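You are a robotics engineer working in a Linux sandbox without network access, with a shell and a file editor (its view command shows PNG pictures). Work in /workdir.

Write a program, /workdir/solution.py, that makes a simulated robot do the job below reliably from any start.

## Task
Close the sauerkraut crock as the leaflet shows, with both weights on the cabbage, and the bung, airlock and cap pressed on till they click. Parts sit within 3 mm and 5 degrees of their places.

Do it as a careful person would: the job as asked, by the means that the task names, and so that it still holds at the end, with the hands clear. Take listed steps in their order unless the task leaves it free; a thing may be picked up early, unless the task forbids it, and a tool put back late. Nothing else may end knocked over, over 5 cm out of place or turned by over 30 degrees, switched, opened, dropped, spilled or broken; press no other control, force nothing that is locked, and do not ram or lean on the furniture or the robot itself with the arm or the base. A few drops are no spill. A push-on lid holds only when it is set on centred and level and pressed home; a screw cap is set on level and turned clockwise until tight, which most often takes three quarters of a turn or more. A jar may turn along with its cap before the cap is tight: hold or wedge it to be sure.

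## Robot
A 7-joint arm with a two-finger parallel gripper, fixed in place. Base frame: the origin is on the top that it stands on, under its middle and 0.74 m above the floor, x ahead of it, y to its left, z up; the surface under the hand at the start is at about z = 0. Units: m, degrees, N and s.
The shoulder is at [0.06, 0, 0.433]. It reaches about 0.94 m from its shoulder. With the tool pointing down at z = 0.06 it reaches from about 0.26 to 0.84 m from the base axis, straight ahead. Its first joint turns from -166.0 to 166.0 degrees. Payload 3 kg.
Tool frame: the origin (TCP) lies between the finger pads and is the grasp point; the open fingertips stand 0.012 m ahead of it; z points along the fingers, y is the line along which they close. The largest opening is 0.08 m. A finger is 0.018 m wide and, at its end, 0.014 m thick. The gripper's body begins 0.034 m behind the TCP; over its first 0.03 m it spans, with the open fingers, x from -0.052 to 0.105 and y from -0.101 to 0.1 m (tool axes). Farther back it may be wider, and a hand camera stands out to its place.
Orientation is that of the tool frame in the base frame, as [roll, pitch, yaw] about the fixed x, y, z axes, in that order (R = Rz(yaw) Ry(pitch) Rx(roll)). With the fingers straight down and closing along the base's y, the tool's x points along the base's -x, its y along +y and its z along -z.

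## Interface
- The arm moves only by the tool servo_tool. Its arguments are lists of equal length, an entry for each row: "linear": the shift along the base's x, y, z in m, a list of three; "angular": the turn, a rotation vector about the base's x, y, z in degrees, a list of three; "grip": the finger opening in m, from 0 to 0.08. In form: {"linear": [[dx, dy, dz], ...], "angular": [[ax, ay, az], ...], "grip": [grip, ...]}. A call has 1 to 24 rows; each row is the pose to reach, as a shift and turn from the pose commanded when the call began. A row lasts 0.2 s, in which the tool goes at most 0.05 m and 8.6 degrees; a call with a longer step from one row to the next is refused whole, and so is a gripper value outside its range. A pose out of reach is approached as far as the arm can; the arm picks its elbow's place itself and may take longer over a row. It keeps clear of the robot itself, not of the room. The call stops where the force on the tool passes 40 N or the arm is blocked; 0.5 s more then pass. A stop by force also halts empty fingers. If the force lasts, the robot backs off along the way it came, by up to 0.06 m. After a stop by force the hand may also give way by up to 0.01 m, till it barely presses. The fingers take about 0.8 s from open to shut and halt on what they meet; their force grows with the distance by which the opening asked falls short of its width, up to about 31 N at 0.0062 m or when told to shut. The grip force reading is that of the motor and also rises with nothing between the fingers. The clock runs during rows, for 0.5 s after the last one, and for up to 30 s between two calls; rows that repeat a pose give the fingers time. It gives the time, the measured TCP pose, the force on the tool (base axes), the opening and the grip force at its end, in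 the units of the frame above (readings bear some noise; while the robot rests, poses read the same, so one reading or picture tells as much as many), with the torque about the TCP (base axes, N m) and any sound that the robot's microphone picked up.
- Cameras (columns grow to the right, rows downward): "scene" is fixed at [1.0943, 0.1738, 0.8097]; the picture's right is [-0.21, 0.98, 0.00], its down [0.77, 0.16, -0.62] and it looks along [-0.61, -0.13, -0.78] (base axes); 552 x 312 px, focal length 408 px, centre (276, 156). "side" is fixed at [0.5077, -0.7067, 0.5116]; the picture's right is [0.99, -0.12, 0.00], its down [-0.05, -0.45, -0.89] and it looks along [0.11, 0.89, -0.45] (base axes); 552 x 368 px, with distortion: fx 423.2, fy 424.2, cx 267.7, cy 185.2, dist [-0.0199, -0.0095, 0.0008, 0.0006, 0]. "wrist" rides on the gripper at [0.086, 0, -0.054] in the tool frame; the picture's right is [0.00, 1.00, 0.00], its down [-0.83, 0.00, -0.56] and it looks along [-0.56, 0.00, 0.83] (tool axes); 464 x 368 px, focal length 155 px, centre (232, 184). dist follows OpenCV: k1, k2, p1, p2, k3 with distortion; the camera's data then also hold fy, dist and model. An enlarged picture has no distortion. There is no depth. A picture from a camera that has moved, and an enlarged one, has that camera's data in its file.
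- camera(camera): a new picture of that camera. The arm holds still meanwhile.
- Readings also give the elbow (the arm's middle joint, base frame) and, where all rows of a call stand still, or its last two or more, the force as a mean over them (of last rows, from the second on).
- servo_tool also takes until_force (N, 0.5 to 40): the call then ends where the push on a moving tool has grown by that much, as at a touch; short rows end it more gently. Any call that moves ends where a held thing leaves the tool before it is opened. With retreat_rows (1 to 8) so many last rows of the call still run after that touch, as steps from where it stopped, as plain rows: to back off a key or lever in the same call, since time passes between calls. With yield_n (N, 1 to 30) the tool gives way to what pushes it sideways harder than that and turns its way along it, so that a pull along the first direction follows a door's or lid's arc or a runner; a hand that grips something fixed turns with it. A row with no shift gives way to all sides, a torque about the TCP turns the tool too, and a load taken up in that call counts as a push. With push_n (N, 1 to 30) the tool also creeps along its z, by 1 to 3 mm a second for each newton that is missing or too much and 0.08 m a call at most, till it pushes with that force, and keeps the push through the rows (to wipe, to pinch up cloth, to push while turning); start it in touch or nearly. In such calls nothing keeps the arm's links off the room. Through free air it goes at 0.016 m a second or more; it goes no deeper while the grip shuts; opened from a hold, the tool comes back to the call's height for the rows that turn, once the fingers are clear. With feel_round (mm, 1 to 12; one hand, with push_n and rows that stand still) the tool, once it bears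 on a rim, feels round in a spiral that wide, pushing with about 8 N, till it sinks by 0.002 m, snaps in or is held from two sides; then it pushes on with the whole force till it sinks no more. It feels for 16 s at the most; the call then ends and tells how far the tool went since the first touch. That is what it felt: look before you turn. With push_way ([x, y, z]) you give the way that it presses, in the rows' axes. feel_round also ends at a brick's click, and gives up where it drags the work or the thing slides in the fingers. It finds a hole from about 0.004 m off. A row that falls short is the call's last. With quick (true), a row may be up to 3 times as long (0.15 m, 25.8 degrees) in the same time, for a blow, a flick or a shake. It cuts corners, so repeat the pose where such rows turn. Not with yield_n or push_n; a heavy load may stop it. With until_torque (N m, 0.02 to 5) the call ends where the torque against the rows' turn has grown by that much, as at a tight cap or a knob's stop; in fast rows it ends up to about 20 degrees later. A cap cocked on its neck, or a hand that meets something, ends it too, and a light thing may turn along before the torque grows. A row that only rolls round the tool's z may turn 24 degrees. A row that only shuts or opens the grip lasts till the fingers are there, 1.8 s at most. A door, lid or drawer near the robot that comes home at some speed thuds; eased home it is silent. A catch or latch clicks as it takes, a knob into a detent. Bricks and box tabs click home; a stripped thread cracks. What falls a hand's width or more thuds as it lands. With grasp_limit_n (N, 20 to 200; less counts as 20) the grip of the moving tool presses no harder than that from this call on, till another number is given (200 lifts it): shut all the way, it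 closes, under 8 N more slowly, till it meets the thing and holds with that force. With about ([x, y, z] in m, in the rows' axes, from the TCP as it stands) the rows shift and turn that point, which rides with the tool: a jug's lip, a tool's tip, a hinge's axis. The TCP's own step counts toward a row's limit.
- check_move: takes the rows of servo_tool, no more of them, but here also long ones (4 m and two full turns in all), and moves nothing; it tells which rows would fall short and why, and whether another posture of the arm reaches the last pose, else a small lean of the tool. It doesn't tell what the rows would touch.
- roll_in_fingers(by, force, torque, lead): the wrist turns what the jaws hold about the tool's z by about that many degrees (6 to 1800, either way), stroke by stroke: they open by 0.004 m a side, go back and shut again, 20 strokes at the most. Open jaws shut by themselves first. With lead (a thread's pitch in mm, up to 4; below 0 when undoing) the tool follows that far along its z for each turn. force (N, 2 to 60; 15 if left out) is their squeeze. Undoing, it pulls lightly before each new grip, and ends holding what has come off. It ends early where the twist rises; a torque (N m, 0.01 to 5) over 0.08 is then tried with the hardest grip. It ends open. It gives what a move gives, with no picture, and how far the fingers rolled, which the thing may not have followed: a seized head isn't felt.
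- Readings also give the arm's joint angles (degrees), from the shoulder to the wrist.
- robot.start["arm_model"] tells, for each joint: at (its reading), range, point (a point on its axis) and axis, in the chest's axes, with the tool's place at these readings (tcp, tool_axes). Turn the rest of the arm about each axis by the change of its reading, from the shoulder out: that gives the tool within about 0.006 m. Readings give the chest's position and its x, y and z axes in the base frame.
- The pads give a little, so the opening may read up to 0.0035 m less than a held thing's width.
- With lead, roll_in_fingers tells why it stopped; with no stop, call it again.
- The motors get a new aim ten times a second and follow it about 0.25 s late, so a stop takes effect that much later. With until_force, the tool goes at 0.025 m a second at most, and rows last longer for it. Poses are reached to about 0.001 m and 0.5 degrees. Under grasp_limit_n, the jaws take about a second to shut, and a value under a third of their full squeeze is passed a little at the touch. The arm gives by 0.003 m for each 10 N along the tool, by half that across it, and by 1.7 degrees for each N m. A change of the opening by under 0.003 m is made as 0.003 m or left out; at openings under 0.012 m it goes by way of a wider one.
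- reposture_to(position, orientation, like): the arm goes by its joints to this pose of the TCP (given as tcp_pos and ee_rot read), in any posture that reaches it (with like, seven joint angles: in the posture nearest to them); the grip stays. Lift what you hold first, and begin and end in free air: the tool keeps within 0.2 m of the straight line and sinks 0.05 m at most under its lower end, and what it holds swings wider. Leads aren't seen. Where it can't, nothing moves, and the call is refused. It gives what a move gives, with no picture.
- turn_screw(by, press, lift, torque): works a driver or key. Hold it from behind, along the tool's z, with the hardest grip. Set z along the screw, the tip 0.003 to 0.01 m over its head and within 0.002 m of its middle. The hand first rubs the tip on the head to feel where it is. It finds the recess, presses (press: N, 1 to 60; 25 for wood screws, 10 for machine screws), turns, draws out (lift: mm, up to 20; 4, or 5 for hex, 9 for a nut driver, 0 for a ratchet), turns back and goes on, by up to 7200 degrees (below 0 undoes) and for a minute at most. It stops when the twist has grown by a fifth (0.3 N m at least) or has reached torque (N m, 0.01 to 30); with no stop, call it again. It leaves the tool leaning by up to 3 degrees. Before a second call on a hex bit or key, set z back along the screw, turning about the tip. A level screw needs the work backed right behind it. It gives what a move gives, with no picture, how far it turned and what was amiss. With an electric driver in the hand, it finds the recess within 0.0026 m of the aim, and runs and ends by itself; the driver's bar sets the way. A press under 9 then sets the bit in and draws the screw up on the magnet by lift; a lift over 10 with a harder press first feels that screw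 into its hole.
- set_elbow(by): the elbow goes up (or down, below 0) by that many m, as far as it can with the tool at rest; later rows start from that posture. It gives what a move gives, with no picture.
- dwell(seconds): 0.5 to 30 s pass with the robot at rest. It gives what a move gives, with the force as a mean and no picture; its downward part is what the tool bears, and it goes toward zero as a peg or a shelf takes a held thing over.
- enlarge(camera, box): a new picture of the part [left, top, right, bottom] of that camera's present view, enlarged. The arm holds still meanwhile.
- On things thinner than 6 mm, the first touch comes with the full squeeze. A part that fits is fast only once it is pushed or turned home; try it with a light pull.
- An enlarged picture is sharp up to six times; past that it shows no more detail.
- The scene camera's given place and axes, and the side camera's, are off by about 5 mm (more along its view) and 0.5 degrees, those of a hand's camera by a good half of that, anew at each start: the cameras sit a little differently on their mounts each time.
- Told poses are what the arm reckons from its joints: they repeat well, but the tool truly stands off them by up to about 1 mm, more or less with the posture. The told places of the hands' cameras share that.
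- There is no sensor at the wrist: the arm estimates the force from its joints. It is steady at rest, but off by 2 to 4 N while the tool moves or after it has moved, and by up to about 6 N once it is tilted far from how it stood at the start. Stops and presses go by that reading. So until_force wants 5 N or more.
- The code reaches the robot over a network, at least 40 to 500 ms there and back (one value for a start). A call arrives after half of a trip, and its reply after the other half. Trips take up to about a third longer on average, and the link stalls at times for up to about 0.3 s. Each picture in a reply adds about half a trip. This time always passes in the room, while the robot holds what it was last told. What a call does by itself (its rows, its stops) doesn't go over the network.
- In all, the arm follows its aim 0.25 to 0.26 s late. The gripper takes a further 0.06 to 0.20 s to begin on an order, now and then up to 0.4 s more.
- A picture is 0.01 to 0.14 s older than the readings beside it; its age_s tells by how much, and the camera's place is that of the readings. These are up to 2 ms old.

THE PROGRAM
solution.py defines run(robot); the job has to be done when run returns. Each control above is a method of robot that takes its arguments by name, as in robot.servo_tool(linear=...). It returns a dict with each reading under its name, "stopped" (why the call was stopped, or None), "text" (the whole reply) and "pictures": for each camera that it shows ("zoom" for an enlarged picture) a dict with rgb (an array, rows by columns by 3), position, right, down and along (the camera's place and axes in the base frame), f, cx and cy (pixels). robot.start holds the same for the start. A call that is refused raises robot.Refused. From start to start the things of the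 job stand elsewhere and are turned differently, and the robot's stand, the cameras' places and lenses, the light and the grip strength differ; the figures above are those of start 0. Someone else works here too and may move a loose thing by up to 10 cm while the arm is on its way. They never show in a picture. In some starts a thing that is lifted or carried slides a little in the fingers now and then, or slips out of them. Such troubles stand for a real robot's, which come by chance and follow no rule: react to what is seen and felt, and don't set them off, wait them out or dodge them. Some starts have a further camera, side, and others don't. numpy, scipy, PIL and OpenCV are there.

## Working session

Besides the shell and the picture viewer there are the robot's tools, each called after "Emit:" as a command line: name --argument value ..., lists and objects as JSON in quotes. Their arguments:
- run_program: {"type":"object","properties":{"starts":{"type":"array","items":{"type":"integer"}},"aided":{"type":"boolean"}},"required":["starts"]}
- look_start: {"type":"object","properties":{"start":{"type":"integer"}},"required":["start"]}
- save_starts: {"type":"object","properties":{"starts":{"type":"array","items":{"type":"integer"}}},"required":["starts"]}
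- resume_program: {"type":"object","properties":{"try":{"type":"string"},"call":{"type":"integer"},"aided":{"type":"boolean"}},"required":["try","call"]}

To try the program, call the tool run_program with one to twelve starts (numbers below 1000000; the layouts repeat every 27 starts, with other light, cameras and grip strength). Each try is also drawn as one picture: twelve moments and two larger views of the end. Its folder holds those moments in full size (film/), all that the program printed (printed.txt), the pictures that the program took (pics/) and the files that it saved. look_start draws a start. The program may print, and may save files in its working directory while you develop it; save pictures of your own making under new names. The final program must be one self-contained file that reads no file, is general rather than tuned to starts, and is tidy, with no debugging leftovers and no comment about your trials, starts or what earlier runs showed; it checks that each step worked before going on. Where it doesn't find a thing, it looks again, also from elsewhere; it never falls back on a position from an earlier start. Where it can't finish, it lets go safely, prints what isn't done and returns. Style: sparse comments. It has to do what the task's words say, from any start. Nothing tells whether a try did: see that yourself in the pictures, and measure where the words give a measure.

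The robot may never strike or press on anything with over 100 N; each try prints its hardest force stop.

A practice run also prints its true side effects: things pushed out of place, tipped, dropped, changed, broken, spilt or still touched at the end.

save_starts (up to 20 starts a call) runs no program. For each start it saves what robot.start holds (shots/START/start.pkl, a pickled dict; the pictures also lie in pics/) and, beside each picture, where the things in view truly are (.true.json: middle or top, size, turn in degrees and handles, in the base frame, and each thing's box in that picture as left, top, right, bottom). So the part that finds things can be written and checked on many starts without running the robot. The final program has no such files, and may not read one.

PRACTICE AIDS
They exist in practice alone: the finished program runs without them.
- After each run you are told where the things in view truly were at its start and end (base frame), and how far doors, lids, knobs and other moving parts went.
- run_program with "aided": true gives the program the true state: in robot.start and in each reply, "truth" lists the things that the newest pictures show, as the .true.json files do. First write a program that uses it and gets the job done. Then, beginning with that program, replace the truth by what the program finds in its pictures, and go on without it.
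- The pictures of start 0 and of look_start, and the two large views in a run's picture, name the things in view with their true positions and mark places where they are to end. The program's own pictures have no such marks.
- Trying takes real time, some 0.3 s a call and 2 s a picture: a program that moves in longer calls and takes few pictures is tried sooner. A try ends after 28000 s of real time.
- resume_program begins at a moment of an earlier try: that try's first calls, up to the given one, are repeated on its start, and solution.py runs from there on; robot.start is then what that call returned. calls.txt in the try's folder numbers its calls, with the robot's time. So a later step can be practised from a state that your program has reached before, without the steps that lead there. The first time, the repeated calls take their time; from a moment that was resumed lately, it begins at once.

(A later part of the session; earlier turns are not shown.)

```bash
cd /workdir && cat src/c_arm.py src/d_robot.py
```

```text
class Arm:
    """Kinematics from the robot's own arm model, for many postures at once."""
    SEEDS = np.radians([[0, 20, 0, 110, 0, 60, 0], [-30, 30, 40, 110, -50, 70, 0], [30, 30, -40, 110, 50, 70, 0],
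                        [-20, 30, 20, 110, 80, 70, 0], [20, 30, -20, 110, -80, 70, 0]])
    RADII = np.array([70] * 2 + [60] * 6 + [55] * 3 + [60, 48, 52, 52]) * MM

    def __init__(self, start):
        model, chest = start["arm_model"], np.array(start["chest position"])
        self.at, self.axis, self.point = np.radians(model["at"]), unit(model["axis"]), model["point"] + chest
        self.low, self.high = np.radians(model["range"]).T
        self.tool = frame(model["tcp"] + chest, Rot.from_matrix(np.transpose(model["tool_axes"])).as_matrix())
        self.foot = self.point[0] * (1, 1, 0)

    def forward(self, q):
        """Tool poses, and a point and the direction of each joint's axis."""
        T, points, axes = frame(np.zeros((len(q), 3))), [], []
        for i, (point, axis) in enumerate(zip(self.point, self.axis)):
            points.append(T[:, :3, :3] @ point + T[:, :3, 3])
            axes.append(T[:, :3, :3] @ axis)
            T = T @ twisted(np.eye(4), np.outer(q[:, i] - self.at[i], np.r_[0, 0, 0, axis]), point)
        return T @ self.tool, np.stack(points, 1), np.stack(axes, 1)

    def balls(self, q):
        """Tool poses and the centres of balls that cover the links."""
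        T, points, axes = self.forward(q)
        shoulder, elbow, wrist = points[:, 1], points[:, 3], points[:, 5]
        centres = [shoulder + out * axes[:, 2] for out in (.17, .26)] + [elbow + s * axes[:, 3] for s in (-.055, .055)]
        centres += [wrist - back * axes[:, 4] for back in (.35, .29, .23, .17)]
        centres += [wrist + .075 * axes[:, 5] - back * axes[:, 4] for back in (0, .07, .14)]
        centres += [wrist] + [T[:, :3, 3] - back * T[:, :3, 2] for back in (.15, .2, .25)]
        return T, np.stack(centres, 1)

    def strain(self, q):
        """How awkward the postures are, and the slope of that."""
        low, high = np.maximum(0, .4 - (q - self.low)), np.maximum(0, .4 - (self.high - q))
        w = np.array([0, 0, .5, 0, .15, 0, 0])
        return (w * q ** 2 + 15 * (low ** 2 + high ** 2)).sum(-1), 2 * w * q + 30 * (high - low)

    def solve(self, goals, q, relax=False):
        """Postures for the goals, starting from q; with relax they also drift to less awkward ones."""
        q, steps = np.array(q), 40 if relax else 16
        for k in range(steps):
            T, points, axes = self.forward(q)
            swing = Rot.from_matrix(goals[:, :3, :3] @ T[:, :3, :3].transpose(0, 2, 1)).as_rotvec()
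            error = np.c_[goals[:, :3, 3] - T[:, :3, 3], .25 * swing]
            J = np.concatenate([np.cross(axes, T[:, None, :3, 3] - points), .25 * axes], 2)
            drift = -.08 * self.strain(q)[1] * (relax and k < steps - 8)
            rest = error - np.einsum("nij,ni->nj", J, drift)
            A = J.transpose(0, 2, 1) @ J + (1e-4 + .05 * (error ** 2).sum(1))[:, None, None] * np.eye(6)
            step = drift + (J @ np.linalg.solve(A, rest[..., None]))[..., 0]
            q += step / np.maximum(1, np.abs(step).max(1, keepdims=True) / .4)
            wraps = relax and k < 12
            if wraps:
                middle = (self.low[6] + self.high[6]) / 2
                q[:, 6] = (q[:, 6] - middle + np.pi) % (2 * np.pi) - np.pi + middle
            q[:, :7 - wraps] = np.clip(q, self.low + .03, self.high - .03)[:, :7 - wraps]
        return q, np.linalg.norm(error, axis=1) < .5 * MM

    def postures(self, goals, things):
        """For each goal the least awkward posture that keeps the links clear, and its strain (inf if none)."""
        q, many = np.tile(self.SEEDS, (len(goals), 1)), np.repeat(goals, len(self.SEEDS), 0)
        q[:, 0] += np.radians(azimuth(many[:, :3, 3] - self.foot))
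        q, reached = self.solve(many, q, relax=True)
        room = self.link_room(self.balls(q)[1], things)
        cost = np.where(reached & (room > 8 * MM), self.strain(q)[0] + 20 * (.03 - room), np.inf)
        best = cost.reshape(len(goals), -1).argmin(1) + len(self.SEEDS) * np.arange(len(goals))
        return q[best], cost[best]

    def link_room(self, centres, things):
        things = [t for t in things if t.kind not in ("stand", "unseen")]
        return np.minimum((np.minimum(clearance(things, centres, .11), centres[..., 2]) - self.RADII).min(-1), .03)


def skin(solids, step):
    """Points on the surfaces of convex solids."""
    points = []
    for solid in solids:
        for a, b, c in solid.corners[ConvexHull(solid.corners).simplices]:
            n = int(max(np.linalg.norm(b - a), np.linalg.norm(c - a), np.linalg.norm(c - b)) / step) + 2
            points += [a + (i * (b - a) + j * (c - a)) / n for i in range(n + 1) for j in range(n + 1 - i)]
    points = np.vstack([s.corners for s in solids] + [points])
    return points[np.unique(np.round(points / step), axis=0, return_index=True)[1]]


PALM_SKIN = np.vstack([skin(PALM, 14 * MM)] + [s.corners for s in PALM])
FINGER_SKIN = np.vstack([skin(fingers(0), 5 * MM)] + [s.corners for s in fingers(0)])
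FINGER_SIDE = np.where(FINGER_SKIN[:, 1:2] < 0, -Y, Y)


def least_distance(points, tools, things, cutoff):
    boxes, least = [(t.corners.min(0) - cutoff, t.corners.max(0) + cutoff) for t in things], np.zeros(len(tools))
    chunk = 40000 // len(points)
    for first in range(0, len(tools), chunk):
        p = apply(tools[first:first + chunk], points)
        low, high = p.min((0, 1)), p.max((0, 1))
        near = [t for t, box in zip(things, boxes) if (box[0] < high).all() and (box[1] > low).all()]
        least[first:first + chunk] = np.minimum(clearance(near, p, cutoff), p[..., 2]).min(-1)
    return least


def gap(points, tools, things, cutoff=.03):
    """Least distance from these tool-frame points to the things and the table, for each tool pose."""
    flat = tools.reshape(-1, 4, 4)
    least = least_distance(points[::9], flat, things, cutoff)
    free = least > -2 * MM
    least[free] = least_distance(points, flat[free], things, cutoff)
    return least.reshape(tools.shape[:-2])


def facing(yaw, pitch=0):
    """Tool pointing down with its camera toward yaw, then pitched so that the camera rises."""
    return turn(Z, yaw) @ turn(X, 180) @ turn(Y, pitch)


def route(arm, start, goal, room):
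    """Postures to pass through so that straight joint moves stay clear; room gives the clearance of postures."""
    ends = np.array([start, goal])
    tools = arm.forward(ends)[0]
    stops = []
    for q, tool in zip(ends, tools):
        bearing = azimuth(tool[:3, 3] - arm.foot)
        ways = np.vstack([Z, Z + heading(bearing + np.arange(0, 360, 90)) / 2, -tool[:3, 2]])
        shifts = np.vstack([up * ways for up in (.05, .12, .22, .34)])
        raised = arm.solve(frame(shifts) @ tool, np.tile(q, (len(shifts), 1)))[0]
        stops.append([q, *raised, np.r_[np.radians([bearing, 0, 0, 95, 0, 85]), q[6]]])
    tightest, legs = room(ends), {}

    def safety(a, b):
        """The least share of the wanted clearance on this leg; less is wanted near a tight end."""
        key = a.tobytes() + b.tobytes()
        if key not in legs:
            share = .5 - .5 * np.cos(np.linspace(0, np.pi, 4 + int(np.abs(b - a).max() / .035)))
            q = a + np.outer(share, b - a)
            away = np.linalg.norm(arm.forward(q)[0][:, None, :3, 3] - tools[:, :3, 3], axis=2)
            floor = min(0, tightest.min()) - MM
            legs[key] = ((room(q) - floor) / np.minimum(.023, (.7 * (tightest - floor) + .2 * away).min(1))).min()
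        return legs[key]

    def length(way):
        moves = np.abs(np.diff([start, *way, goal], axis=0)) @ (1, 1, .7, 1, .4, .4, .2)
        return moves.sum() + .15 * np.count_nonzero(moves)

    ways = sorted(itertools.product(*stops), key=length)
    for need, (a, b) in itertools.product((1, .6, .3), ways):
        if safety(start, a) > need and safety(b, goal) > need and safety(a, b) > max(need, .6):
            return [q for before, q in zip((start, a, b), (a, b, goal)) if (q != before).any()]
    return None


class Trouble(Exception):
    """A step did not go as expected; look again and retry."""


class NoWay(Trouble):
    """The arm found no way to a posture."""


class Body:
    """The robot's motions and pictures, with what it knows to be around it."""

    def __init__(self, robot):
        self.robot, self.arm = robot, Arm(robot.start)
        self.things = [Thing("stand")]
        self.held = None
        self.grip = .08
        self.caution = 3 * MM
        self.lens = np.eye(4)
        self.clicks = 0
        self.note(robot.start)

    def note(self, reply):
        self.reply = reply
        self.tool = frame(reply["tcp_pos"], Rot.from_euler("xyz", reply["ee_rot"], degrees=True).as_matrix())
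        self.joints, self.opening = np.radians(reply["joint angles"]), reply["gripper_width"]
        heard = " ".join(line for line in reply["text"].splitlines() if line.startswith("heard"))
        self.clicks += "snap" in heard or "click" in heard
        return reply

    def besides(self, *things):
        return [t for t in self.things if not any(t is other for other in things)]

    def slide(self, goal, step=.03, **options):
        """Straight to the tool pose; tells whether the call was stopped on the way."""
        shift = goal[:3, 3] - self.tool[:3, 3]
        swing = Rot.from_matrix(goal[:3, :3] @ self.tool[:3, :3].T).as_rotvec(degrees=True)
        count = int(max(np.linalg.norm(shift) / step, np.linalg.norm(swing) / 6)) + 1
        for done in range(0, count, 24):
            share = np.arange(1, min(24, count - done) + 1)[:, None] / count
            self.note(self.robot.servo_tool(linear=(share * shift).tolist(), angular=(share * swing).tolist(),
                                            grip=[self.grip] * len(share), **options))
            if self.reply["stopped"]:
                return True
        return False

    def shift(self, by, step=.03, **options):
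        return self.slide(frame(by) @ self.tool, step, **options)

    def set_grip(self, opening, **options):
        self.grip = float(np.clip(opening, 0, .08))
        self.note(self.robot.servo_tool(linear=[[0, 0, 0]], angular=[[0, 0, 0]], grip=[self.grip], **options))

    def hand_room(self, tools, opening, things, held=None):
        """Clearance of the hand and of what it holds; the gripper's body is granted less than it has."""
        room = np.minimum(gap(PALM_SKIN, tools, things, .033) - self.caution,
                          gap(FINGER_SKIN + FINGER_SIDE * opening / 2, tools, things))
        return room if held is None else np.minimum(room, gap(held.corners, tools, things))

    def room(self, q):
        tools, balls = self.arm.balls(q)
        return np.minimum(self.hand_room(tools, self.opening, self.things, self.held),
                          self.arm.link_room(balls, self.things))

    def travel(self, goal):
        """By the joints to that posture, round whatever is in the way."""
        way = route(self.arm, self.joints, goal, self.room)
        if way is None:
            raise NoWay("no clear way for the arm")
        for stop in way:
            swing = np.abs((stop - self.joints) * (1, 1, 1, 1, 1, 1, .4)).max()
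            for q in np.linspace(self.joints, stop, 2 + int(swing / .9))[1:]:
                tool = self.arm.forward(q[None])[0][0]
                try:
                    self.note(self.robot.reposture_to(
                        position=tool[:3, 3].tolist(), like=np.degrees(q).tolist(),
                        orientation=Rot.from_matrix(tool[:3, :3]).as_euler("xyz", degrees=True).tolist()))
                except self.robot.Refused as refusal:
                    raise NoWay(f"move refused: {refusal}")
                if self.reply["stopped"]:
                    raise Trouble(self.reply["stopped"])

    def view_of(self, picture, wrist=True):
        axes = Rot.from_matrix(np.array([picture["right"], picture["down"], picture["along"]]).T).as_matrix()
        camera, hand = frame(picture["position"], axes), None
        if wrist:
            self.tool = camera @ inv(MOUNT)
            camera, hand = self.tool @ self.lens @ MOUNT, self.hand()
        return View(picture["rgb"], camera, picture["f"], (picture["cx"] - .5, picture["cy"] - .5), hand)

    def hand(self, loaded=True):
        """All that rides with the camera and blocks its view."""
        load = [Convex(self.held.corners / MM)] if self.held and loaded else []
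        return Thing("hand", self.tool, Shape(PALM[:1] + fingers(self.opening) + load))

    def photo(self, points=None, margin=0.):
        """A wrist picture, enlarged to show these points with that margin round them."""
        if points is not None:
            v = apply(inv(self.tool @ self.lens @ MOUNT), np.atleast_2d(points))
            depth = np.maximum(v[:, 2:], .02)
            uv, pad = WRIST_FOCAL * v[:, :2] / depth + WRIST_SIZE / 2, WRIST_FOCAL * margin / depth
            low, high = (uv - pad).min(0), (uv + pad).max(0)
            zoom = min(5.5, 3.5 * depth.mean() / MM / WRIST_FOCAL, 1 / ((high - low) / WRIST_SIZE).max())
            half = WRIST_SIZE / 2 / zoom
            if zoom > 1.06:
                middle = np.clip((low + high) / 2, half, WRIST_SIZE - half)
                box = np.round(np.r_[middle - half, middle + half]).astype(int).tolist()
                return self.view_of(self.robot.enlarge(camera="wrist", box=box)["pictures"]["zoom"])
        return self.view_of(self.robot.camera(camera="wrist")["pictures"]["wrist"])

    def picture_of(self, thing, margin=.012):
        return self.photo(thing.corners, margin)

    def face(self, point, distance, slant=0, toward=None, subject=None):
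        """Brings the camera to look at the point from about that distance, slant degrees from overhead."""
        yaw, tip, far = lattice(range(0, 360, 20), (-30, -15, 0, 15, 30), (1, 1.3)).T
        tools = facing(yaw, WRIST_PITCH - slant - tip)
        cameras = tools @ MOUNT
        tools[:, :3, 3] = point - cameras[:, :3, 2] * distance * far[:, None] - cameras[:, :3, 3]
        cost = np.abs(tip) / 12 + 4 * (far - 1)
        eyes = (tools @ MOUNT)[:, :3, 3]
        if toward is not None:
            cost += angle((eyes - point) * (1, 1, 0), toward * (1, 1, 0)) / 25
        blocked = clearance(self.besides(subject), np.linspace(point + .012 * Z, eyes, 40)[3:], .012).min(0)
        cost += 3 * (.012 - blocked.clip(0)) / .012
        free = self.hand_room(tools, self.opening, self.things, self.held) > .025
        if not free.any():
            raise Trouble("no place to look from")
        q, strain = self.arm.postures(tools[free], self.things)
        cost = cost[free] + .5 * strain + .25 * np.abs(q - self.joints).sum(1)
        for choice in np.argsort(cost)[:min(4, np.isfinite(cost).sum())]:
            try:
                return self.travel(q[choice])
            except NoWay:
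                continue
        raise Trouble("no place to look from")
```

```bash
cd /workdir && cat src/b_vision.py
```

```text
WRIST_SIZE, WRIST_FOCAL, WRIST_PITCH = np.array([464, 368]), 155, 34.23
MOUNT = frame((.0862, 0, -.0544)) @ turn(Y, -WRIST_PITCH) @ turn(Z, 90)


def sample(image, uv):
    flat = np.asarray(uv, np.float32).reshape(-1, 2)
    padded = np.resize(flat, (-(-len(flat) // 1024), 1024, 2))
    values = cv2.remap(image, padded, None, cv2.INTER_LINEAR, borderMode=cv2.BORDER_REPLICATE)
    return values.reshape(-1, *image.shape[2:])[:len(flat)].reshape(uv.shape[:-1] + image.shape[2:])


class Sight:
    """What the camera would see from a pose; hand is the gripper as it stands, which hides part of that."""

    def __init__(self, camera, hand, focal=WRIST_FOCAL, middle=WRIST_SIZE / 2, size=WRIST_SIZE):
        self.camera, self.hand, self.focal, self.middle, self.size = camera, hand, focal, middle, size

    @property
    def eye(self):
        return self.camera[:3, 3]

    def project(self, p):
        v = (p - self.eye) @ self.camera[:3, :3]
        return self.focal * v[..., :2] / np.maximum(v[..., 2:], 1e-3) + self.middle

    def contains(self, uv, border=2):
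        u, v = uv[..., 0], uv[..., 1]
        return (u > border) & (v > border) & (u < self.size[0] - 1 - border) & (v < self.size[1] - 1 - border)

    def sees(self, p, others=()):
        seen = self.contains(self.project(p))
        if self.hand:
            ends = [apply(inv(self.hand.pose), q) for q in (p, self.eye)]
            seen &= ~np.any([solid.hides(*ends) for solid in self.hand.shape.solids], 0)
        if seen.any():
            seen[seen] = clearance(others, rays(p[seen], self.eye)[:, 8:], 2 * MM).min(1) > .8 * MM
        return seen

    def outline(self, thing, others=()):
        p, way, weight = thing.outline(self.eye)
        seen = self.sees(p, others)
        return p[seen], way[seen], weight[seen]


class View(Sight):
    """A picture that was taken."""

    def __init__(self, rgb, camera, focal, middle, hand=None):
        super().__init__(camera, hand, focal, np.array(middle), np.array(rgb.shape[1::-1]))
        self.smooth = cv2.GaussianBlur(rgb.astype(np.float32), (0, 0), 1.2)
        self.lab = cv2.GaussianBlur(cv2.cvtColor(rgb.astype(np.float32) / 255, cv2.COLOR_RGB2Lab), (0, 0), .8)
        self.gx, self.gy = (cv2.Scharr(self.lab, -1, *d) / 32 for d in ((1, 0), (0, 1)))
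        power = (self.gx ** 2 + self.gy ** 2).sum(2)
        self.faint = .5 + 2.5 * np.sqrt(np.percentile(power[power > 0], 25))
        self.maps = {}

    def colour(self, p):
        """Log red over green, log blue over green and log brightness where the points appear."""
        red, green, blue = np.moveaxis(np.log(sample(self.smooth, self.project(p)) + 4), -1, 0)
        return np.stack([red - green, blue - green, green], -1)

    def ground(self, spot):
        """The tint that most of the table round the spot has."""
        p = spot + np.random.default_rng(0).uniform(-.28, .28, (1500, 3)) * (1, 1, 0)
        return np.median(self.colour(p[self.sees(p)]), 0)[:2]

    def across(self, p, way):
        uv = self.project(p)
        return uv, unit(self.project(p + 1e-4 * way) - uv) @ [[0, -1], [1, 0]]

    def directions(self, blur):
        """Edge direction at each pixel as a doubled angle, about equally strong for all clear edges."""
        if blur not in self.maps:
            xx, yy, xy = ((a * b).sum(2) for a, b in ((self.gx, self.gx), (self.gy, self.gy), (self.gx, self.gy)))
            size = np.sqrt(xx + yy) + 1e-6
            crest = (size / cv2.dilate(size, np.ones((5, 5), np.uint8))) ** 4
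            field = np.dstack([xx - yy, 2 * xy]) * (crest / (size ** 2 + self.faint ** 2))[..., None]
            self.maps[blur] = cv2.GaussianBlur((1.1 * np.hypot(blur, .8) * field).astype(np.float32), (0, 0), blur)
        return self.maps[blur]

    def agreement(self, p, way, blur, shifts=0):
        """How well the picture's edges run along the given ones, also for many shifts of them."""
        n, uv = self.across(p, way)[1], self.project(p + shifts)
        field = sample(self.directions(blur), uv)
        along = field[..., 0] * (n[..., 0] ** 2 - n[..., 1] ** 2) + field[..., 1] * 2 * n[..., 0] * n[..., 1]
        return np.clip(along, -.2, 1) * self.contains(uv)

    def match(self, p, way, weight, reach):
        """For each point the offset (px) to the best edge across it, that edge's clarity, and the normal."""
        uv, n = self.across(p, way)
        t = np.arange(-2 * reach - 1, 2 * reach + 1.01, .5)
        line = uv[:, None] + t[:, None] * n[:, None]
        gx, gy = sample(self.gx, line), sample(self.gy, line)
        nx, ny = n[:, 0, None, None], n[:, 1, None, None]
        size = np.linalg.norm(gx * nx + gy * ny, axis=2) - .7 * np.linalg.norm(gx * ny - gy * nx, axis=2)
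        thin = weight < 0
        if thin.any():
            half = 1.2 + .4 * MM * self.focal / np.linalg.norm(p[0] - self.eye)
            left, mid, right = (sample(self.lab, line[thin] + s * half * n[thin, None])[..., 0] for s in (-1, 0, 1))
            size[thin] = .5 * (left + right - 2 * mid) - .3 * np.abs(left - right)
        a, b, c = size[:, :-2], size[:, 1:-1], size[:, 2:]
        clarity = np.where((b >= a) & (b > c) & (b > 0), b ** 2 / (b ** 2 + self.faint ** 2), 0)
        best = np.arange(len(p)), np.argmax(clarity * b.clip(0) ** .3 * np.exp(-.5 * (t[1:-1] / reach) ** 2), 1)
        shift = .25 * (c - a)[best] / np.maximum((2 * b - a - c)[best], 1e-6)
        return t[1:-1][best[1]] + shift.clip(-.25, .25), clarity[best], n

    def slopes(self, p, n, centre):
        """How far each point moves across its edge (px) for a twist about centre."""
        v = (p - self.eye) @ self.camera[:3, :3]
        g = np.c_[n, -(n * v[:, :2]).sum(1) / v[:, 2]] * self.focal / v[:, 2:] @ self.camera[:3, :3].T
        return np.c_[g, np.cross(p - centre, g)]


def doubt(shift, turning, axes=np.eye(4)):
    """Spread of a pose (mm and degrees along and about the given axes) as a matrix on twists."""
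    return np.kron(np.eye(2), axes[:3, :3]) * np.r_[np.ones(3) * shift * MM, np.radians(np.ones(3) * turning)]


def scatter(thing, views, spread, others, seed):
    """Moves the thing within the spread to where its outline agrees best with the pictures."""
    rng = np.random.default_rng(seed)
    scale = 1.
    for blur in (7, 4, 4, 2, 2):
        draws = rng.normal(size=(400, 6)) * scale
        draws[0] = 0
        moves = twisted(np.eye(4), draws @ spread.T, thing.centre)
        merit = -.002 * (draws ** 2).sum(1)
        for view in views:
            p, way, weight = (a[::2] for a in view.outline(thing, others))
            if len(p):
                fits = view.agreement(apply(moves, p), way @ moves[:, :3, :3].transpose(0, 2, 1), blur)
                merit = merit + fits @ np.abs(weight) / np.abs(weight).sum()
        thing = thing.at(moves[np.argmax(merit)] @ thing.pose)
        scale *= .55
    return thing


def fit(thing, views, spread, others=(), tries=2):
    """Lays the thing's outline on the pictures' edges; spread says how far its pose may be off."""
    starts = [thing] + [scatter(thing, views, spread, others, seed) for seed in range(tries)]
    return max((settle(start, thing, views, spread, others) for start in starts), key=lambda t: t.merit)


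def settle(thing, prior, views, spread, others):
    """Draws the outline onto the nearest edges; each of several pictures may be off by a small shift of its own."""
    count = len(views)
    firmness = block_diag(np.linalg.inv(spread @ spread.T), np.eye(3 * count) / ((.4 if count > 1 else .01) * MM) ** 2)
    slips = np.zeros((count, 3))
    for reach in (4, 3, 2, 1.5, 1):
        centre, rows = thing.centre, []
        for view, slip, which in zip(views, slips, np.eye(count)):
            p, way, weight = view.outline(thing, others)
            if len(p):
                offset, clarity, n = view.match(p + slip, way, weight, reach)
                slopes = view.slopes(p, n, centre)
                rows.append(np.c_[slopes, np.kron(which, slopes[:, :3]), offset, clarity * np.abs(weight)])
        if not rows:
            break
        J, offset, trust = np.split(np.vstack(rows), (-2, -1), 1)
        swing = Rot.from_matrix((thing.pose @ inv(prior.pose))[:3, :3]).as_rotvec()
        drift = np.r_[centre - prior.centre, swing, slips.ravel()][:, None]
        step = 0 * drift
        for _ in range(4):
            w = .15 * trust / (1 + ((offset - J @ step) / (.5 * reach)) ** 2) ** 2
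            step = np.linalg.solve(J.T @ (w * J) + firmness, J.T @ (w * offset) - firmness @ drift)
        thing = thing.at(twisted(thing.pose, step[:6, 0], centre))
        slips += step[6:].reshape(-1, 3)
    thing = thing.at(thing.pose)
    thing.merit = np.mean([support(thing, view, others, slip) for view, slip in zip(views, slips)])
    return thing


def support(thing, view, others=(), slip=0):
    """The share of the thing's outline that lies on edges of the picture."""
    p, way, weight = view.outline(thing, others)
    if len(p) < 8:
        return 0.
    offset, clarity, _ = view.match(p + slip, way, weight, 1)
    return (clarity * np.exp(-.5 * (offset / 1.2) ** 2)) @ np.abs(weight) / (np.abs(weight).sum() + 3)


def lying(step, end=360):
    return turn(Z, np.arange(0, end, step)) @ turn(Y, 90)


FIXTURES = ("crock", "leaflet", "large board", "small board", "socket")
UPRIGHT = np.eye(4)[None]
LEAN = {"cap": .26, "weight": .12, "cover": .08}  # tilt (rad) of a part that rests on a board's edge
RIMS = {"bell": (10.6, 7.5), "cap": (21.5, 18)}  # radii (mm) on a cup's rim and just inside it
BLUE, WOOD = (-.29, .3, .14), (.26, -.36, .15)
# kind: the ways it can rest, its tint against the table's (red, blue, tolerance), points that show the tint
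LOOKS = {
    "crock": (UPRIGHT, (0, -.42, .25), circle(.035, .072, 6)[0]),
    "leaflet": (turn(Z, np.arange(0, 360, 3)) @ frame(.28 * Y), (0, 0, 9), Z[None] * .1),
    "large board": (turn(Z, np.arange(0, 180, 3)), BLUE, lattice((-.075, .075), (-.14, 0, .14), [.008])),
    "small board": (turn(Z, np.arange(0, 180, 5)), BLUE, lattice((-.06, 0, .06), (-.07, .07), [.008])),
    "socket": (UPRIGHT, WOOD, circle(.009, .02, 6)[0]),
    "weight": (turn(Z, np.arange(0, 360, 8)), (.05, -.06, .08), circle(1, .012, 6)[0] * (.017, .04, 1)),
    "cover": (UPRIGHT, WOOD, circle(.05, .015, 6)[0]),
    "bung": (np.vstack([UPRIGHT, lying(20)]), (.85, -.78, .4), circle(.009, .018, 6)[0]),
    "airlock": (np.vstack([UPRIGHT, lying(8)]), (-.09, .09, .13), np.outer(np.linspace(.04, .08, 4), Z)),
    "bell": (np.vstack([UPRIGHT, lying(12, 180)]), (-.01, .03, .09), np.outer(np.linspace(.01, .036, 4), Z)),
    "cap": (np.vstack([UPRIGHT, lying(20, 180)]), (1.2, -.14, .5), circle(.016, .01, 6)[0]),
}


def tinted(thing, view, table, shifts=0):
    """From 0 to 1: whether the picture has the thing's colour where the thing would be."""
    _, (*tint, tolerance), spots = LOOKS[thing.kind]
    off = view.colour(apply(thing.pose, spots) + shifts)[..., :2] - tint
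    off = 0 * off if table is None else off - table
    return (1 / (1 + ((off ** 2).sum(-1) / tolerance ** 2) ** 2)).mean(-1)


def set_down(thing, others, level=0):
    """The thing at the height where it rests on that level, or on something flat under its middle."""
    column = thing.centre * (1, 1, 0) + np.outer(level + np.arange(.5, 25) * MM, Z)
    solid = clearance([t for t in others if "board" in t.kind or t.kind == "cover"], column) < 0
    return thing.at(frame(Z * (column[solid, 2].max(initial=level) - thing.corners[:, 2].min())) @ thing.pose)


def clash(thing, others):
    """How deep the thing would reach into the others."""
    others = [t for t in others if "board" not in t.kind]
    return -min(0, clearance(others, np.linspace(thing.centre, thing.corners, 3)).min())


def seek(kind, view, spot, span, others, table):
    """The likeliest poses of such a thing within a square round the spot and resting at its level, best first."""
    step = np.clip(.06 * SHAPES[kind].size, .0025, .007)
    blur = round(max(1, .7 * step * view.focal / np.linalg.norm(view.eye - spot)), 1)
    tiles = int(np.ceil(span / .18))
    line = np.arange(-span / tiles / 2, span / tiles / 2, step)
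    grid = lattice(line, line, [0])
    guesses = []
    for middle in spot + span * lattice(*[(np.arange(tiles) + .5) / tiles - .5] * 2, [0]):
        free = view.sees(middle + grid + .016 * Z, others) | (kind == "leaflet")
        if "board" in kind:
            free &= clearance(others, middle + grid + 4 * MM * Z) > 0
        shifts = grid[free][:, None]
        for stance in LOOKS[kind][0] if len(shifts) else ():
            thing = Thing(kind, stance)
            foot = np.r_[thing.centre[:2] * (kind != "leaflet"), thing.corners[:, 2].min() - 4 * MM]
            thing = thing.at(frame(middle - foot) @ stance)
            tint = tinted(thing, view, table, shifts)
            likely = np.flatnonzero(tint > .2)
            p, way, weight = thing.outline(view.eye)
            if len(likely) and len(p):
                few = np.linspace(0, len(p) - 1, min(len(p), 70)).astype(int)
                weight = np.abs(weight[few])
                score = view.agreement(p[few], way[few], blur, shifts[likely]) @ weight / weight.sum() * tint[likely]
                guesses.append((score.max(), thing.at(frame(shifts[likely[score.argmax()], 0]) @ thing.pose)))
    found, tried = [], []
    for _, guess in sorted(guesses, key=lambda g: -g[0]):
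        if len(tried) < 8 and sum(np.linalg.norm(guess.centre - c) < 5 * step for c in tried) < 3:
            tried.append(guess.centre)
            fixed = kind in FIXTURES
            spread = doubt((step / MM, step / MM, 1 if fixed else 2.5), (.2, .2, 3) if fixed else 6)
            thing = fit(set_down(guess, others, spot[2]), [view], spread, others, tries=1)
            shown = len(view.outline(thing, others)[0]) / max(1, len(thing.outline(view.eye)[0]))
            thing.merit *= tinted(thing, view, table) ** .5 * min(1, shown / .6)
            if clash(thing, others) < 4 * MM:
                found.append(thing)
    return sorted(found, key=lambda t: -t.merit)


def hollow(thing, height, views, others):
    """Above 0 if this end of a cup shows a rim that is lighter than its inside, below 0 if it shows none."""
    rim, inside = (apply(thing.pose, circle(radius * MM, height, 24)[0]) for radius in RIMS[thing.kind])
    out, contrasts = unit(rim.mean(0) - thing.centre), []
    for view in views:
        if angle(view.eye - rim.mean(0), out) < 68 and view.sees(inside + 2 * MM * out, others).mean() > .8:
            light, dark = (np.log(sample(view.lab, view.project(p))[:, 0] + 5) for p in (rim, inside))
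            contrasts.append(np.sort(light - dark)[6:-2].mean() - .22)
    return max(contrasts, default=0)


def squared(thing):
    """The thing turned to stand or lie exactly, whichever is nearer."""
    stands = abs(thing.axis[2]) > .7
    axis = unit(thing.axis * ((0, 0, 1) if stands else (1, 1, 0)))
    pivot = frame(thing.shape.high * Z if thing.axis[2] > .7 else thing.shape.centre)
    return thing.at(levelled(thing.pose @ pivot, axis) @ inv(pivot))


def best_reading(thing, views, others):
    """Fits the thing anew, also in the other poses that look much the same."""
    if thing.kind == "crock":
        turned = [thing.at(thing.pose @ turn(Z, yaw)) for yaw in range(-88, 92, 4)]
        thing = max(turned, key=lambda t: sum(support(t, view, others) for view in views))
        return fit(thing, views, doubt(2, (.2, .2, 3)), others)
    guesses = [thing]
    if thing.kind in ("bung", "bell", "cap"):
        middle = frame(thing.shape.centre)
        guesses.append(thing.at(thing.pose @ middle @ turn(X, 180) @ inv(middle)))

    def worth(t):
        return t.merit + (t.kind in RIMS and hollow(t, 0, views, others) - hollow(t, t.shape.high[2], views, others))

    resting = max((fit(squared(t), views, doubt(2.5, (.4, .4, 4)), others) for t in guesses), key=worth)
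    guesses += [resting.at(twisted(resting.pose, np.r_[3 * MM * Z, way * LEAN[thing.kind]], resting.centre))
                for way in (circle(1, 0, 6)[0] if thing.kind in LEAN else [])]
    leaning = max((fit(t, views, doubt(2.5, 5), others) for t in guesses + [resting]), key=worth)
    return leaning if worth(leaning) > worth(resting) + .04 else resting
```

```bash
cd /workdir && cat src/a_shapes.py; cat dev/hooks.py; cat mk.sh; ls runs | tail -30
```

```text
"""Closes the sauerkraut crock: weights, cover, bung, airlock, bell and dust cap, in the leaflet's order.

Parts are found by fitting their known outlines to pictures of the wrist camera. Each is measured before
the grasp, in the hand and after it is set; the next step is always chosen from what was last seen.
"""
import itertools
from contextlib import suppress

import cv2
import numpy as np
from scipy.linalg import block_diag
from scipy.spatial import ConvexHull
from scipy.spatial.transform import Rotation as Rot

MM = 1e-3
X, Y, Z = np.eye(3)


def unit(v):
    v = np.asarray(v, float)
    return v / (np.linalg.norm(v, axis=-1, keepdims=True) + 1e-12)


def frame(place=(0, 0, 0), R=np.eye(3)):
    place, R = np.asarray(place, float), np.asarray(R, float)
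    T = np.zeros(np.broadcast_shapes(place.shape[:-1], R.shape[:-2]) + (4, 4))
    T[..., :3, :3], T[..., :3, 3], T[..., 3, 3] = R, place, 1
    return T


def turn(axis, degrees):
    return frame(R=Rot.from_rotvec(np.radians(degrees)[..., None] * axis).as_matrix())


def inv(T):
    return np.linalg.inv(T)


def apply(T, points):
    return points @ np.swapaxes(T[..., :3, :3], -1, -2) + T[..., None, :3, 3]


def angle(a, b):
    return np.degrees(np.arccos(np.clip((unit(a) * unit(b)).sum(-1), -1, 1)))


def azimuth(v):
    return np.degrees(np.arctan2(v[..., 1], v[..., 0]))


def heading(degrees):
    return turn(Z, degrees)[..., :3, 0]


def twisted(T, twist, centre):
    """T shifted by twist[:3] and turned by twist[3:] about centre."""
    R = Rot.from_rotvec(twist[..., 3:]).as_matrix()
    return frame(centre + twist[..., :3] - R @ centre, R) @ T


def levelled(T, up=Z):
    """T turned the short way about its origin till its z points along up."""
    return frame(T[:3, 3], Rot.align_vectors([up], [T[:3, 2]])[0].as_matrix() @ T[:3, :3])


def polyline(corners, step=2.5 * MM):
    """Points along a polyline, with their directions."""
    points, ways = [], []
    for a, b in zip(corners[:-1], corners[1:]):
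        n = max(1, round(np.linalg.norm(b - a) / step))
        points.append(a + (np.arange(n)[:, None] + .5) / n * (b - a))
        ways.append(np.tile(unit(b - a), (n, 1)))
    return np.vstack(points), np.vstack(ways)


def circle(radius, height, count):
    out = heading(np.arange(count) * 360 / count)
    return out * radius + height * Z, np.cross(Z, out)


def lattice(*values):
    return np.array(list(itertools.product(*values)))


def rays(p, eye):
    return p[:, None] + (eye - p)[:, None] * np.geomspace(.008, .97, 44)[:, None]


class Convex:
    """A convex solid given by its corners (mm)."""

    def __init__(self, corners):
        self.corners = np.array(corners, float) * MM
        self.planes = np.unique(ConvexHull(self.corners).equations.round(7), axis=0)

    def distance(self, p):
        return (p @ self.planes[:, :3].T + self.planes[:, 3]).max(-1)

    def hides(self, p, eye):
        """Whether the solid, taken a millimetre larger, lies between the points and the eye."""
        a, b = (q @ self.planes[:, :3].T + self.planes[:, 3] - MM for q in (p, eye))
        share = a / np.where(a == b, 1e-12, a - b)
        return np.where(a >= b, share, 0).max(-1).clip(.02) < np.where(a < b, share, 1).min(-1)

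    def edges(self, eye):
        return []


def block(*spans):
    return Convex(lattice(*spans))


class Sweep:
    """A profile (mm, anticlockwise: offset, height, crease weight) swept round z or along a convex plan."""
    CELL = .2 * MM

    def __init__(self, profile, plan=None):
        profile = np.array([tuple(p) + (0,) * (3 - len(p)) for p in profile], float)
        self.profile, self.crease = profile[:, :2] * MM, profile[:, 2]
        self.normals = unit(np.roll(self.profile, -1, 0) - self.profile) @ [[0, -1], [1, 0]]
        self.plan = None if plan is None else np.c_[plan, np.zeros(len(plan))] * MM
        if plan is None:
            self.corners = np.vstack([circle(r, z, 24)[0] for r, z in self.profile])
        else:
            self.sides = np.cross(unit(np.roll(self.plan, -1, 0) - self.plan), Z)
            self.corners = np.vstack([self.plan + z * Z for z in (self.profile[:, 1].min(), self.profile[:, 1].max())])
        section = self.profile - (self.profile[:, :1] == 0) * (plan is None) * np.array([.03, 0])
        self.origin = section.min(0) - .03
        inside = np.zeros(np.ceil((section.max(0) + .03 - self.origin) / self.CELL).astype(int)[::-1], np.uint8)
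        cv2.fillPoly(inside, [np.round((section - self.origin) / self.CELL * 16).astype(np.int32)], 1, shift=4)
        self.table = self.CELL * (cv2.distanceTransform(1 - inside, cv2.DIST_L2, 5)
                                  - cv2.distanceTransform(inside, cv2.DIST_L2, 5) + inside)

    def distance(self, p):
        if self.plan is None:
            r = np.hypot(p[..., 0], p[..., 1])
        else:
            r = (p @ self.sides.T - (self.plan * self.sides).sum(1)).max(-1)
        cell = np.round((np.stack([r, p[..., 2]], -1) - self.origin) / self.CELL)
        near = np.clip(cell, 0, np.array(self.table.shape[::-1]) - 1).astype(int)
        d, beyond = self.table[near[..., 1], near[..., 0]], self.CELL * np.linalg.norm(cell - near, axis=-1)
        return np.where(beyond > 0, np.hypot(d, beyond), d)

    def edges(self, eye):
        """Outline and crease points seen from eye, as (points, directions, weights)."""
        found = []
        for j, (r, z) in enumerate(self.profile):
            before, after = self.normals[j - 1], self.normals[j]
            if self.plan is None and r > 0:
                p, way = circle(r, z, int(np.clip(2500 * r, 24, 96)))
            elif self.plan is not None and r > -.01:
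                p, way = polyline(np.vstack([self.plan, self.plan[0]]), 4 * MM)
                p = p + r * np.cross(way, Z) + z * Z
            else:
                continue
            ray = unit(eye - p)
            a, b = ((ray * (n[0] * np.cross(way, Z) + n[1] * Z)).sum(1) > 0 for n in (before, after))
            convex = before[0] * after[1] > before[1] * after[0]
            found.append((p, way, np.where((a != b) & convex, 1, self.crease[j] * (a & b))))
            r2, z2 = self.profile[(j + 1) % len(self.profile)]
            if self.plan is None and after[0] > .3 and np.hypot(r2 - r, z2 - z) > 3 * MM:
                cosine = (r - after[1] * (eye[2] - z) / after[0]) / max(np.hypot(*eye[:2]), 1e-6)
                for side in (-1, 1) if abs(cosine) < 1 else ():
                    out = heading(azimuth(eye) + side * np.degrees(np.arccos(cosine)))
                    p, way = polyline([out * r + z * Z, out * r2 + z2 * Z], 2 * MM)
                    found.append((p, way, np.ones(len(p))))
        return found


class Shape:
    """Solids, with marks (points, directions, weight) drawn on them; a weight below 0 is a thin dark line."""

    def __init__(self, solids, marks=()):
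        self.solids, self.marks = solids, marks
        self.corners = np.vstack([s.corners for s in solids])
        self.low, self.high = self.corners.min(0), self.corners.max(0)
        self.centre, self.size = (self.low + self.high) / 2, (self.high - self.low).max()

    def distance(self, p, cutoff=.03):
        d = np.full(p.shape[:-1], cutoff)
        near = ((p > self.low - cutoff) & (p < self.high + cutoff)).all(-1)
        if near.any():
            q = p[near]
            d[near] = np.minimum(np.min([s.distance(q) for s in self.solids], 0), cutoff)
        return d

    def edges(self, eye):
        found = [e for s in self.solids for e in s.edges(eye)]
        found += [(p, way, np.full(len(p), weight)) for p, way, weight in self.marks]
        p, way, weight = (np.concatenate(a) for a in zip(*found))
        return p[weight != 0], way[weight != 0], weight[weight != 0]


def board(a, b):
    return Shape([Sweep([(-90, 0), (0, 0), (0, 7.2), (-.8, 8), (-90, 8)], [(a, -b), (a, b), (-a, b), (-a, -b)])])


def crock():
    solids = [Sweep([(0, 0), (70, 0), (73, 20), (76, 55), (75.2, 80), (73, 102), (75.8, 106.7), (75.9, 113.3),
                     (75.3, 114.4), (74, 115), (68.15, 115, 1), (65, 72), (0, 72)])]
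    ridge, crest = (np.array([(x, side * y, z) for side in (-1, 1) for x, y in half[::-side]]) for half, z in
                    ((((73, 27), (86, 16), (89, 10)), 88), (((71, 24), (83, 13.5), (85, 9)), 92)))
    marks = []
    for flip in (1, 1, 1), (-1, -1, 1):
        solids.append(Convex(np.vstack([ridge, crest, crest - 8 * Z]) * flip))
        marks += [polyline(line * flip * MM, 1.5 * MM) + (weight,) for line, weight in ((ridge, 1), (crest, .3))]
    return Shape(solids, marks)


def leaflet():
    face = frame((0, -97 * MM, 0)) @ turn(X, 60)
    lines = [[(u, 15), (u, 275)] for u in (-203, -68, 67, 201)] + [[(-203, v), (201, v)] for v in (15, 100, 188, 275)]
    marks = [polyline(apply(face, np.c_[line, (0, 0)] * MM), .012) + (-.5,) for line in lines]
    for u, v, *radii in ((-136, 222, 26, 30), (-2, 222, 26, 30), (133, 223, 22, 30), (-2, 127, 19, 23),
                         (-136, 53, 13, 12), (-1, 48, 26, 31), (133, 52, 33, 33), (133, 52, 10, 10)):
        ring = heading(np.arange(0, 361, 20)) * (*radii, 0) + (u, v, 0)
        marks.append(polyline(apply(face, ring * MM), .012) + (1,))
    section = (-97, 0), (56, 265), (62, 263), (98, 0)
    return Shape([Convex([(x, y, z) for x in (-210, 210) for y, z in section])], marks)


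COVER = [(11, 0), (63, 0), (64.5, 2), (64.5, 7), (75, 7), (76.2, 7.7), (76.2, 13), (75.5, 14.4), (74, 15), (22, 15),
         (22, 31), (21.7, 32.4, .3), (20.5, 33.2), (16.3, 33.3, .8), (15, 31.6), (14.5, 15), (11, 15)]
BUNG = [(5.1, 0, 1), (12.5, 0), (13.75, 1.9), (15.55, 28, 1), (6.5, 28, .6), (5.15, 26.5, .8)]
HALF_MOON = [(62 * np.cos(a) - 28, 62 * np.sin(a)) for a in np.linspace(-1.5385, 1.5385, 21)]
SHAPES = {
    "crock": crock(),
    "weight": Shape([
        Sweep([(-40, 0), (-1, 0), (-.1, 1.4), (-.1, 11.1, .6), (-1, 12), (-40, 12)], HALF_MOON),
        Sweep([(0, 11), (8.8, 11), (8.8, 12), (10.15, 30.1), (10.1, 30.6, .7), (9.4, 31), (0, 31)])]),
    "cover": Shape([Sweep(COVER)]),
    "bung": Shape([Sweep(BUNG)]),
    "bung in cover": Shape([Sweep(BUNG), Sweep([(r, z - 15.3, *crease) for r, z, *crease in COVER])]),
    "airlock": Shape([Sweep([(3, 0), (3.8, 0), (4.8, 1.1), (4.8, 18), (8, 18), (8, 20.2), (4.8, 20.2), (4.8, 27.4),
                             (18, 35.4), (19, 37), (19, 88, .6), (17, 88), (17, 37), (3, 29)])],
                     [circle(19 * MM, 58 * MM, 48) + (-1.5,)]),
    "bell": Shape([Sweep([(9.8, 0, 1), (11.4, 0), (11.45, 39.7), (10.8, 41.3, .2), (9.2, 42), (0, 42), (0, 20),
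                          (9.8, 20)])]),
    "cap": Shape([Sweep([(20, 0, .7), (22.95, 0), (22.9, 10.2), (22.75, 10.6, .6), (22, 11), (0, 11), (0, 9),
                         (20, 9)])]),
    "socket": Shape([Sweep([(0, 0), (13, 0), (13, 19), (12, 20, .3), (6.5, 20), (5, 18.5, .7), (5, 2), (0, 2)])]),
    "large board": board(85, 150),
    "small board": board(70, 80),
    "leaflet": leaflet(),
    "stand": Shape([block((-210, 145), (-145, 205), (45, 101)),
                    Convex(np.vstack([circle(80, z, 8)[0] + 60 * X for z in (100, 520)]))]),
    "unseen": Shape([block((-1500, 1500), (-1500, 1500), (0, 270))]),
}

PALM = [Convex([(x * s, y * t, z) for s in (-1, 1) for t in (-1, 1)
                for x, y, z in ((18, 96, -34), (22, 103, -44), (32, 104, -100), (32, 104, -135))]),
        block((-53, -25), (-17, 17), (-87, -46)),
        Convex([(x, y, z) for y in (-13, 13) for x, z in ((97, -45), (111, -67), (90, -84), (74, -61))]),
        Convex([(x, y, z) for y in (-7, 7) for x, z in ((30, -98), (30, -85), (88, -63), (90, -76))])]


def pads(opening):
    """The edges of the dark finger pads that the wrist camera sees, in the tool frame."""
    lines = np.array([[(11.1, 1, 7.4), (11.1, 8, 7.4)], [(-4.4, 1, -8.2), (-4.4, 7, -8.2)],
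                      [(11.7, 8.3, -7.2), (11.7, 8.3, 4.4)], [(9.7, 6.95, -8.2), (-2.4, 6.95, -8.2)]]) * MM
    marks = [polyline((line + Y * opening / 2) * (1, side, 1), MM) + (1,) for line in lines for side in (-1, 1)]
    return Shape([block((-1, 1), (-1, 1), (-1, 1))], marks)


def fingers(opening):
    """The two fingers at that opening, in the tool frame."""
    solids = []
    for side in (-1, 1):
        for levels in (((9, 0, 14, 9.5), (6.5, 0, 14, 12), (9, 0, 14, -7)),
                       ((9, 7.5, 15, -7), (10.5, 17, 26, -22), (10.5, 17, 26, -35))):
            solids.append(Convex([(s * x, side * (opening / 2 / MM + y), z) for x, inner, outer, z in levels
                                  for s in (-1, 1) for y in (inner, outer)]))
    return solids


class Thing:
    def __init__(self, kind, pose=np.eye(4), shape=None):
        self.kind, self.pose, self.shape = kind, pose, shape or SHAPES[kind]
        self.merit, self.bumps, self.clicked = 0, [], False
        self.presses = self.placings = self.pushes = self.offset = 0

    def at(self, pose):
        return Thing(self.kind, pose, self.shape)

    def distance(self, p, cutoff=.03):
        return self.shape.distance((p - self.pose[:3, 3]) @ self.pose[:3, :3], cutoff)

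    def outline(self, eye):
        """The edges that the thing itself does not hide from the eye: points, directions and weights."""
        eye = apply(inv(self.pose), eye)[0]
        p, way, weight = self.shape.edges(eye)
        seen = self.shape.distance(rays(p, eye), MM).min(1) > -.35 * MM
        return apply(self.pose, p[seen]), way[seen] @ self.pose[:3, :3].T, weight[seen]

    @property
    def corners(self):
        return apply(self.pose, self.shape.corners)

    @property
    def centre(self):
        return apply(self.pose, self.shape.centre)[0]

    @property
    def top(self):
        return apply(self.pose, self.shape.high * Z)[0]

    @property
    def axis(self):
        return self.pose[:3, 2]


def clearance(things, p, cutoff=.03):
    d = np.full(p.shape[:-1], cutoff)
    for thing in things:
        d = np.minimum(d, thing.distance(p, cutoff))
    return d


# ---- development wrapper ----
import pickle, time, traceback
np.set_printoptions(precision=1, suppress=True, linewidth=200)
LOG, TRUE, STATES = [], {}, []
DIAG = open('diag.txt', 'w'); _print = print
def print(*a): _print(*a, file=DIAG, flush=True)
KIND = {'airlock bell':'bell','airlock dust cap':'cap','clear airlock':'airlock','crock leaflet':'leaflet','half moon weight':'weight','rubber bung':'bung','sauerkraut crock':'crock','wooden crock cover':'cover','airlock board':'small board','crock lid board':'large board'}
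class Spy:
    def __init__(s, r): s.r = r; s.start = r.start; s.Refused = r.Refused; s.last = {k: v for k, v in r.start.items() if k != 'pictures'}; s.tag = ''; s.n = 0
    def __getattr__(s, name):
        def call(**kw):
            s.n += 1
            try: out = getattr(s.r, name)(**kw)
            except s.r.Refused as e: print('     REFUSED', s.n, name, str(e)[:150]); raise
            if name in ('camera', 'enlarge'):
                LOG.append(dict(tag=s.tag, n=s.n, cam=kw['camera'], pic=list(out['pictures'].values())[0], last=s.last, truth=out.get('truth')))
                if out.get('truth'):
                    for k in {t['name'] for t in out['truth']}: TRUE[KIND.get(k, k)] = [t for t in out['truth'] if t['name'] == k]
            elif 'tcp_pos' in out:
                s.last = {k: v for k, v in out.items() if k != 'pictures'}
                heard = [l for l in out['text'].splitlines() if l.startswith('heard')]
                if out['stopped'] or heard: print('     #%d %s z=%.1f F=%s %s %s' % (s.n, name, out['tcp_pos'][2] * 1000, np.array(out['ft_force']), str(out['stopped'] or '')[:110], heard))
            return out
        return call
def say(t, pose=None):
    t = t if pose is None else t.at(pose)
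    T = TRUE.get(t.kind)
    e = ''
    if T:
        b = min(T, key=lambda u: np.linalg.norm(u['centre'] - t.centre)); e = ' err%s tilt%s' % (np.round(1000 * (t.centre - b['centre']), 1), b['tilt'])
    return '%s c%s az%.0f tilt%.1f m%.2f%s' % (t.kind, t.centre * 1000, azimuth(t.axis if angle(t.axis, Z) > 20 else t.pose[:3, 0]), angle(t.axis, Z), t.merit, e)
def wrap(name, after=None, before=None):
    f = getattr(Job, name)
    def g(self, *a, **k):
        old = self.robot.tag; self.robot.tag = name; t0 = time.process_time()
        if before: print('#%d p%d %s %s' % (self.robot.n, len(LOG), name, before(self, *a)))
        try: r = f(self, *a, **k)
        finally: self.robot.tag = old
        if after: print('  #%d p%d %s: %s [%.0fs]' % (self.robot.n, len(LOG), name, after(self, r, *a), time.process_time() - t0))
        return r
    setattr(Job, name, g)
def snap(j):
    STATES.append(dict(n=j.robot.n, things=[(t.kind, t.pose, t.clicked) for t in j.things], stack=[j.things.index(t) for t in j.stack if t in j.things], lens=j.lens, table=j.table, joints=j.joints)); return len(STATES) - 1
def gdesc(j, r, part, *a):
    if r is None: return '%s none (state %d)' % (part.kind, snap(j))
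    loc = inv(part.pose) @ r[0]
    return ('BOLD ' if j.caution < .002 else '') + '%s lean %.0f roll %.0f beta %.0f s %.0f off %.0f open %.0f room %.1f (state %d)' % (part.kind, angle(r[0][:3, 2], -Z), 90 - angle(r[0][:3, 1], Z), np.degrees(np.arctan2(loc[2, 0], -loc[2, 2])), loc[2, 3] * 1000, 1000 * np.hypot(*loc[:2, 3]), r[1] * 1000, 1000 * j.hand_room(r[0], r[1], j.things), snap(j))
wrap('calibrate', lambda j, r: j.lens[:3, 3] * 1000)
wrap('calibrate_tilt', lambda j, r: Rot.from_matrix(j.lens[:3, :3]).as_rotvec(degrees=True) * 100)
wrap('vantage', lambda j, r, *a: (r - j.tool)[:3, 3] * 1000)
wrap('sight', lambda j, r, t: '%s m%.2f %s' % (r * 1000, LAST[0], say(t).split('m0.')[-1]))
wrap('survey', lambda j, r: '\n    '.join([''] + [say(t) for t in j.things[1:]]))
wrap('inspect', lambda j, r, t, *a: '%s %s' % (r, say(t)))
wrap('find', lambda j, r, *a: say(r), lambda j, *a: a)
wrap('misfit', lambda j, r, t: np.array(r))
wrap('choose_grip', gdesc)
wrap('pick', lambda j, r, *a: 'width %.1f' % (j.opening * 1000))
wrap('measure_held', lambda j, r: 'o%s axis%s m%.2f %s' % (j.held.pose[:3, 3] * 1000, np.degrees(np.arcsin(j.held.axis)), LAST[1], say(j.held, j.tool @ j.held.pose).split('m0.00')[1]))
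wrap('lower', lambda j, r, seat, *a: 'let go at %s from seat' % ((j.things[-1].pose - seat)[:3, 3] * 1000))
wrap('follow_crock', lambda j, r: say(j.stack[0]))
wrap('push', lambda j, r, t, *a: a[-1] * 1000)
wrap('press', lambda j, r, t: t.clicked)
_slide = Body.slide
def slide(self, goal, *a, **k):
    r = _slide(self, goal, *a, **k)
    if self.robot.tag == 'lower' and self.held: print('     slide dev', ((self.tool - goal) @ self.held.pose)[:3, 3] * 1000, 'rot', Rot.from_matrix((self.tool @ inv(goal))[:3, :3]).as_rotvec(degrees=True), 'F', np.array(self.reply['ft_force']))
    return r
Body.slide = slide
_correct = Job.correct
def correct(self, thing, *a, **k):
    p = thing.centre; r = _correct(self, thing, *a, **k)
    if self.robot.tag != 'survey': print('     correct', thing.kind, r, (thing.centre - p) * 1000, 'm%.2f' % LAST[0])
    return r
Job.correct = correct
LAST = [0, 0]; _fit = fit
def fit(*a, **k):
    r = _fit(*a, **k); LAST[0] = r.merit
    no = max(v.no for v in a[1])
    if r.kind != 'pads' and (no not in FITS or (FITS[no][0] == r.kind and FITS[no][2] < r.merit)): FITS[no] = (r.kind, r.pose, r.merit)
    LAST[1] = FITS[no][2] if no in FITS else 0
    return r
FITS = {}; _view_of = Body.view_of
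def view_of(self, *a, **k):
    v = _view_of(self, *a, **k); v.no = len(LOG) - 1; LOG[-1]['lens'] = self.lens; return v
Body.view_of = view_of
_run = run
def run(robot):
    try: _run(Spy(robot))
    except Exception: print(traceback.format_exc()[-900:]); _print('CRASH')
    finally:
        for i, f in FITS.items(): LOG[i]['fit'] = f
        pickle.dump(LOG, open('log.pkl', 'wb')); pickle.dump(STATES, open('states.pkl', 'wb')); print('cpu %.0f s, %d MB' % (time.process_time(), __import__('resource').getrusage(0).ru_maxrss >> 10))
#!/bin/sh
cd /workdir; if [ "$1" = final ]; then cat src/[a-z]_*.py > solution.py; else cat src/[a-z]_*.py dev/hooks.py > solution.py; fi; python3 -c "import ast;ast.parse(open('solution.py').read())"
014_start16
014_start17
014_start18
014_start19
014_start9
015_start13
016_start14
016_start40
016_start56
016_start60
016_start9
016_start91
017_start108
017_start112
017_start119
017_start123
017_start142
017_start143
017_start165
017_start178
018_start1081
018_start20
018_start2003
018_start21
018_start22
018_start23
018_start24
018_start25
018_start26
018_start3015
```

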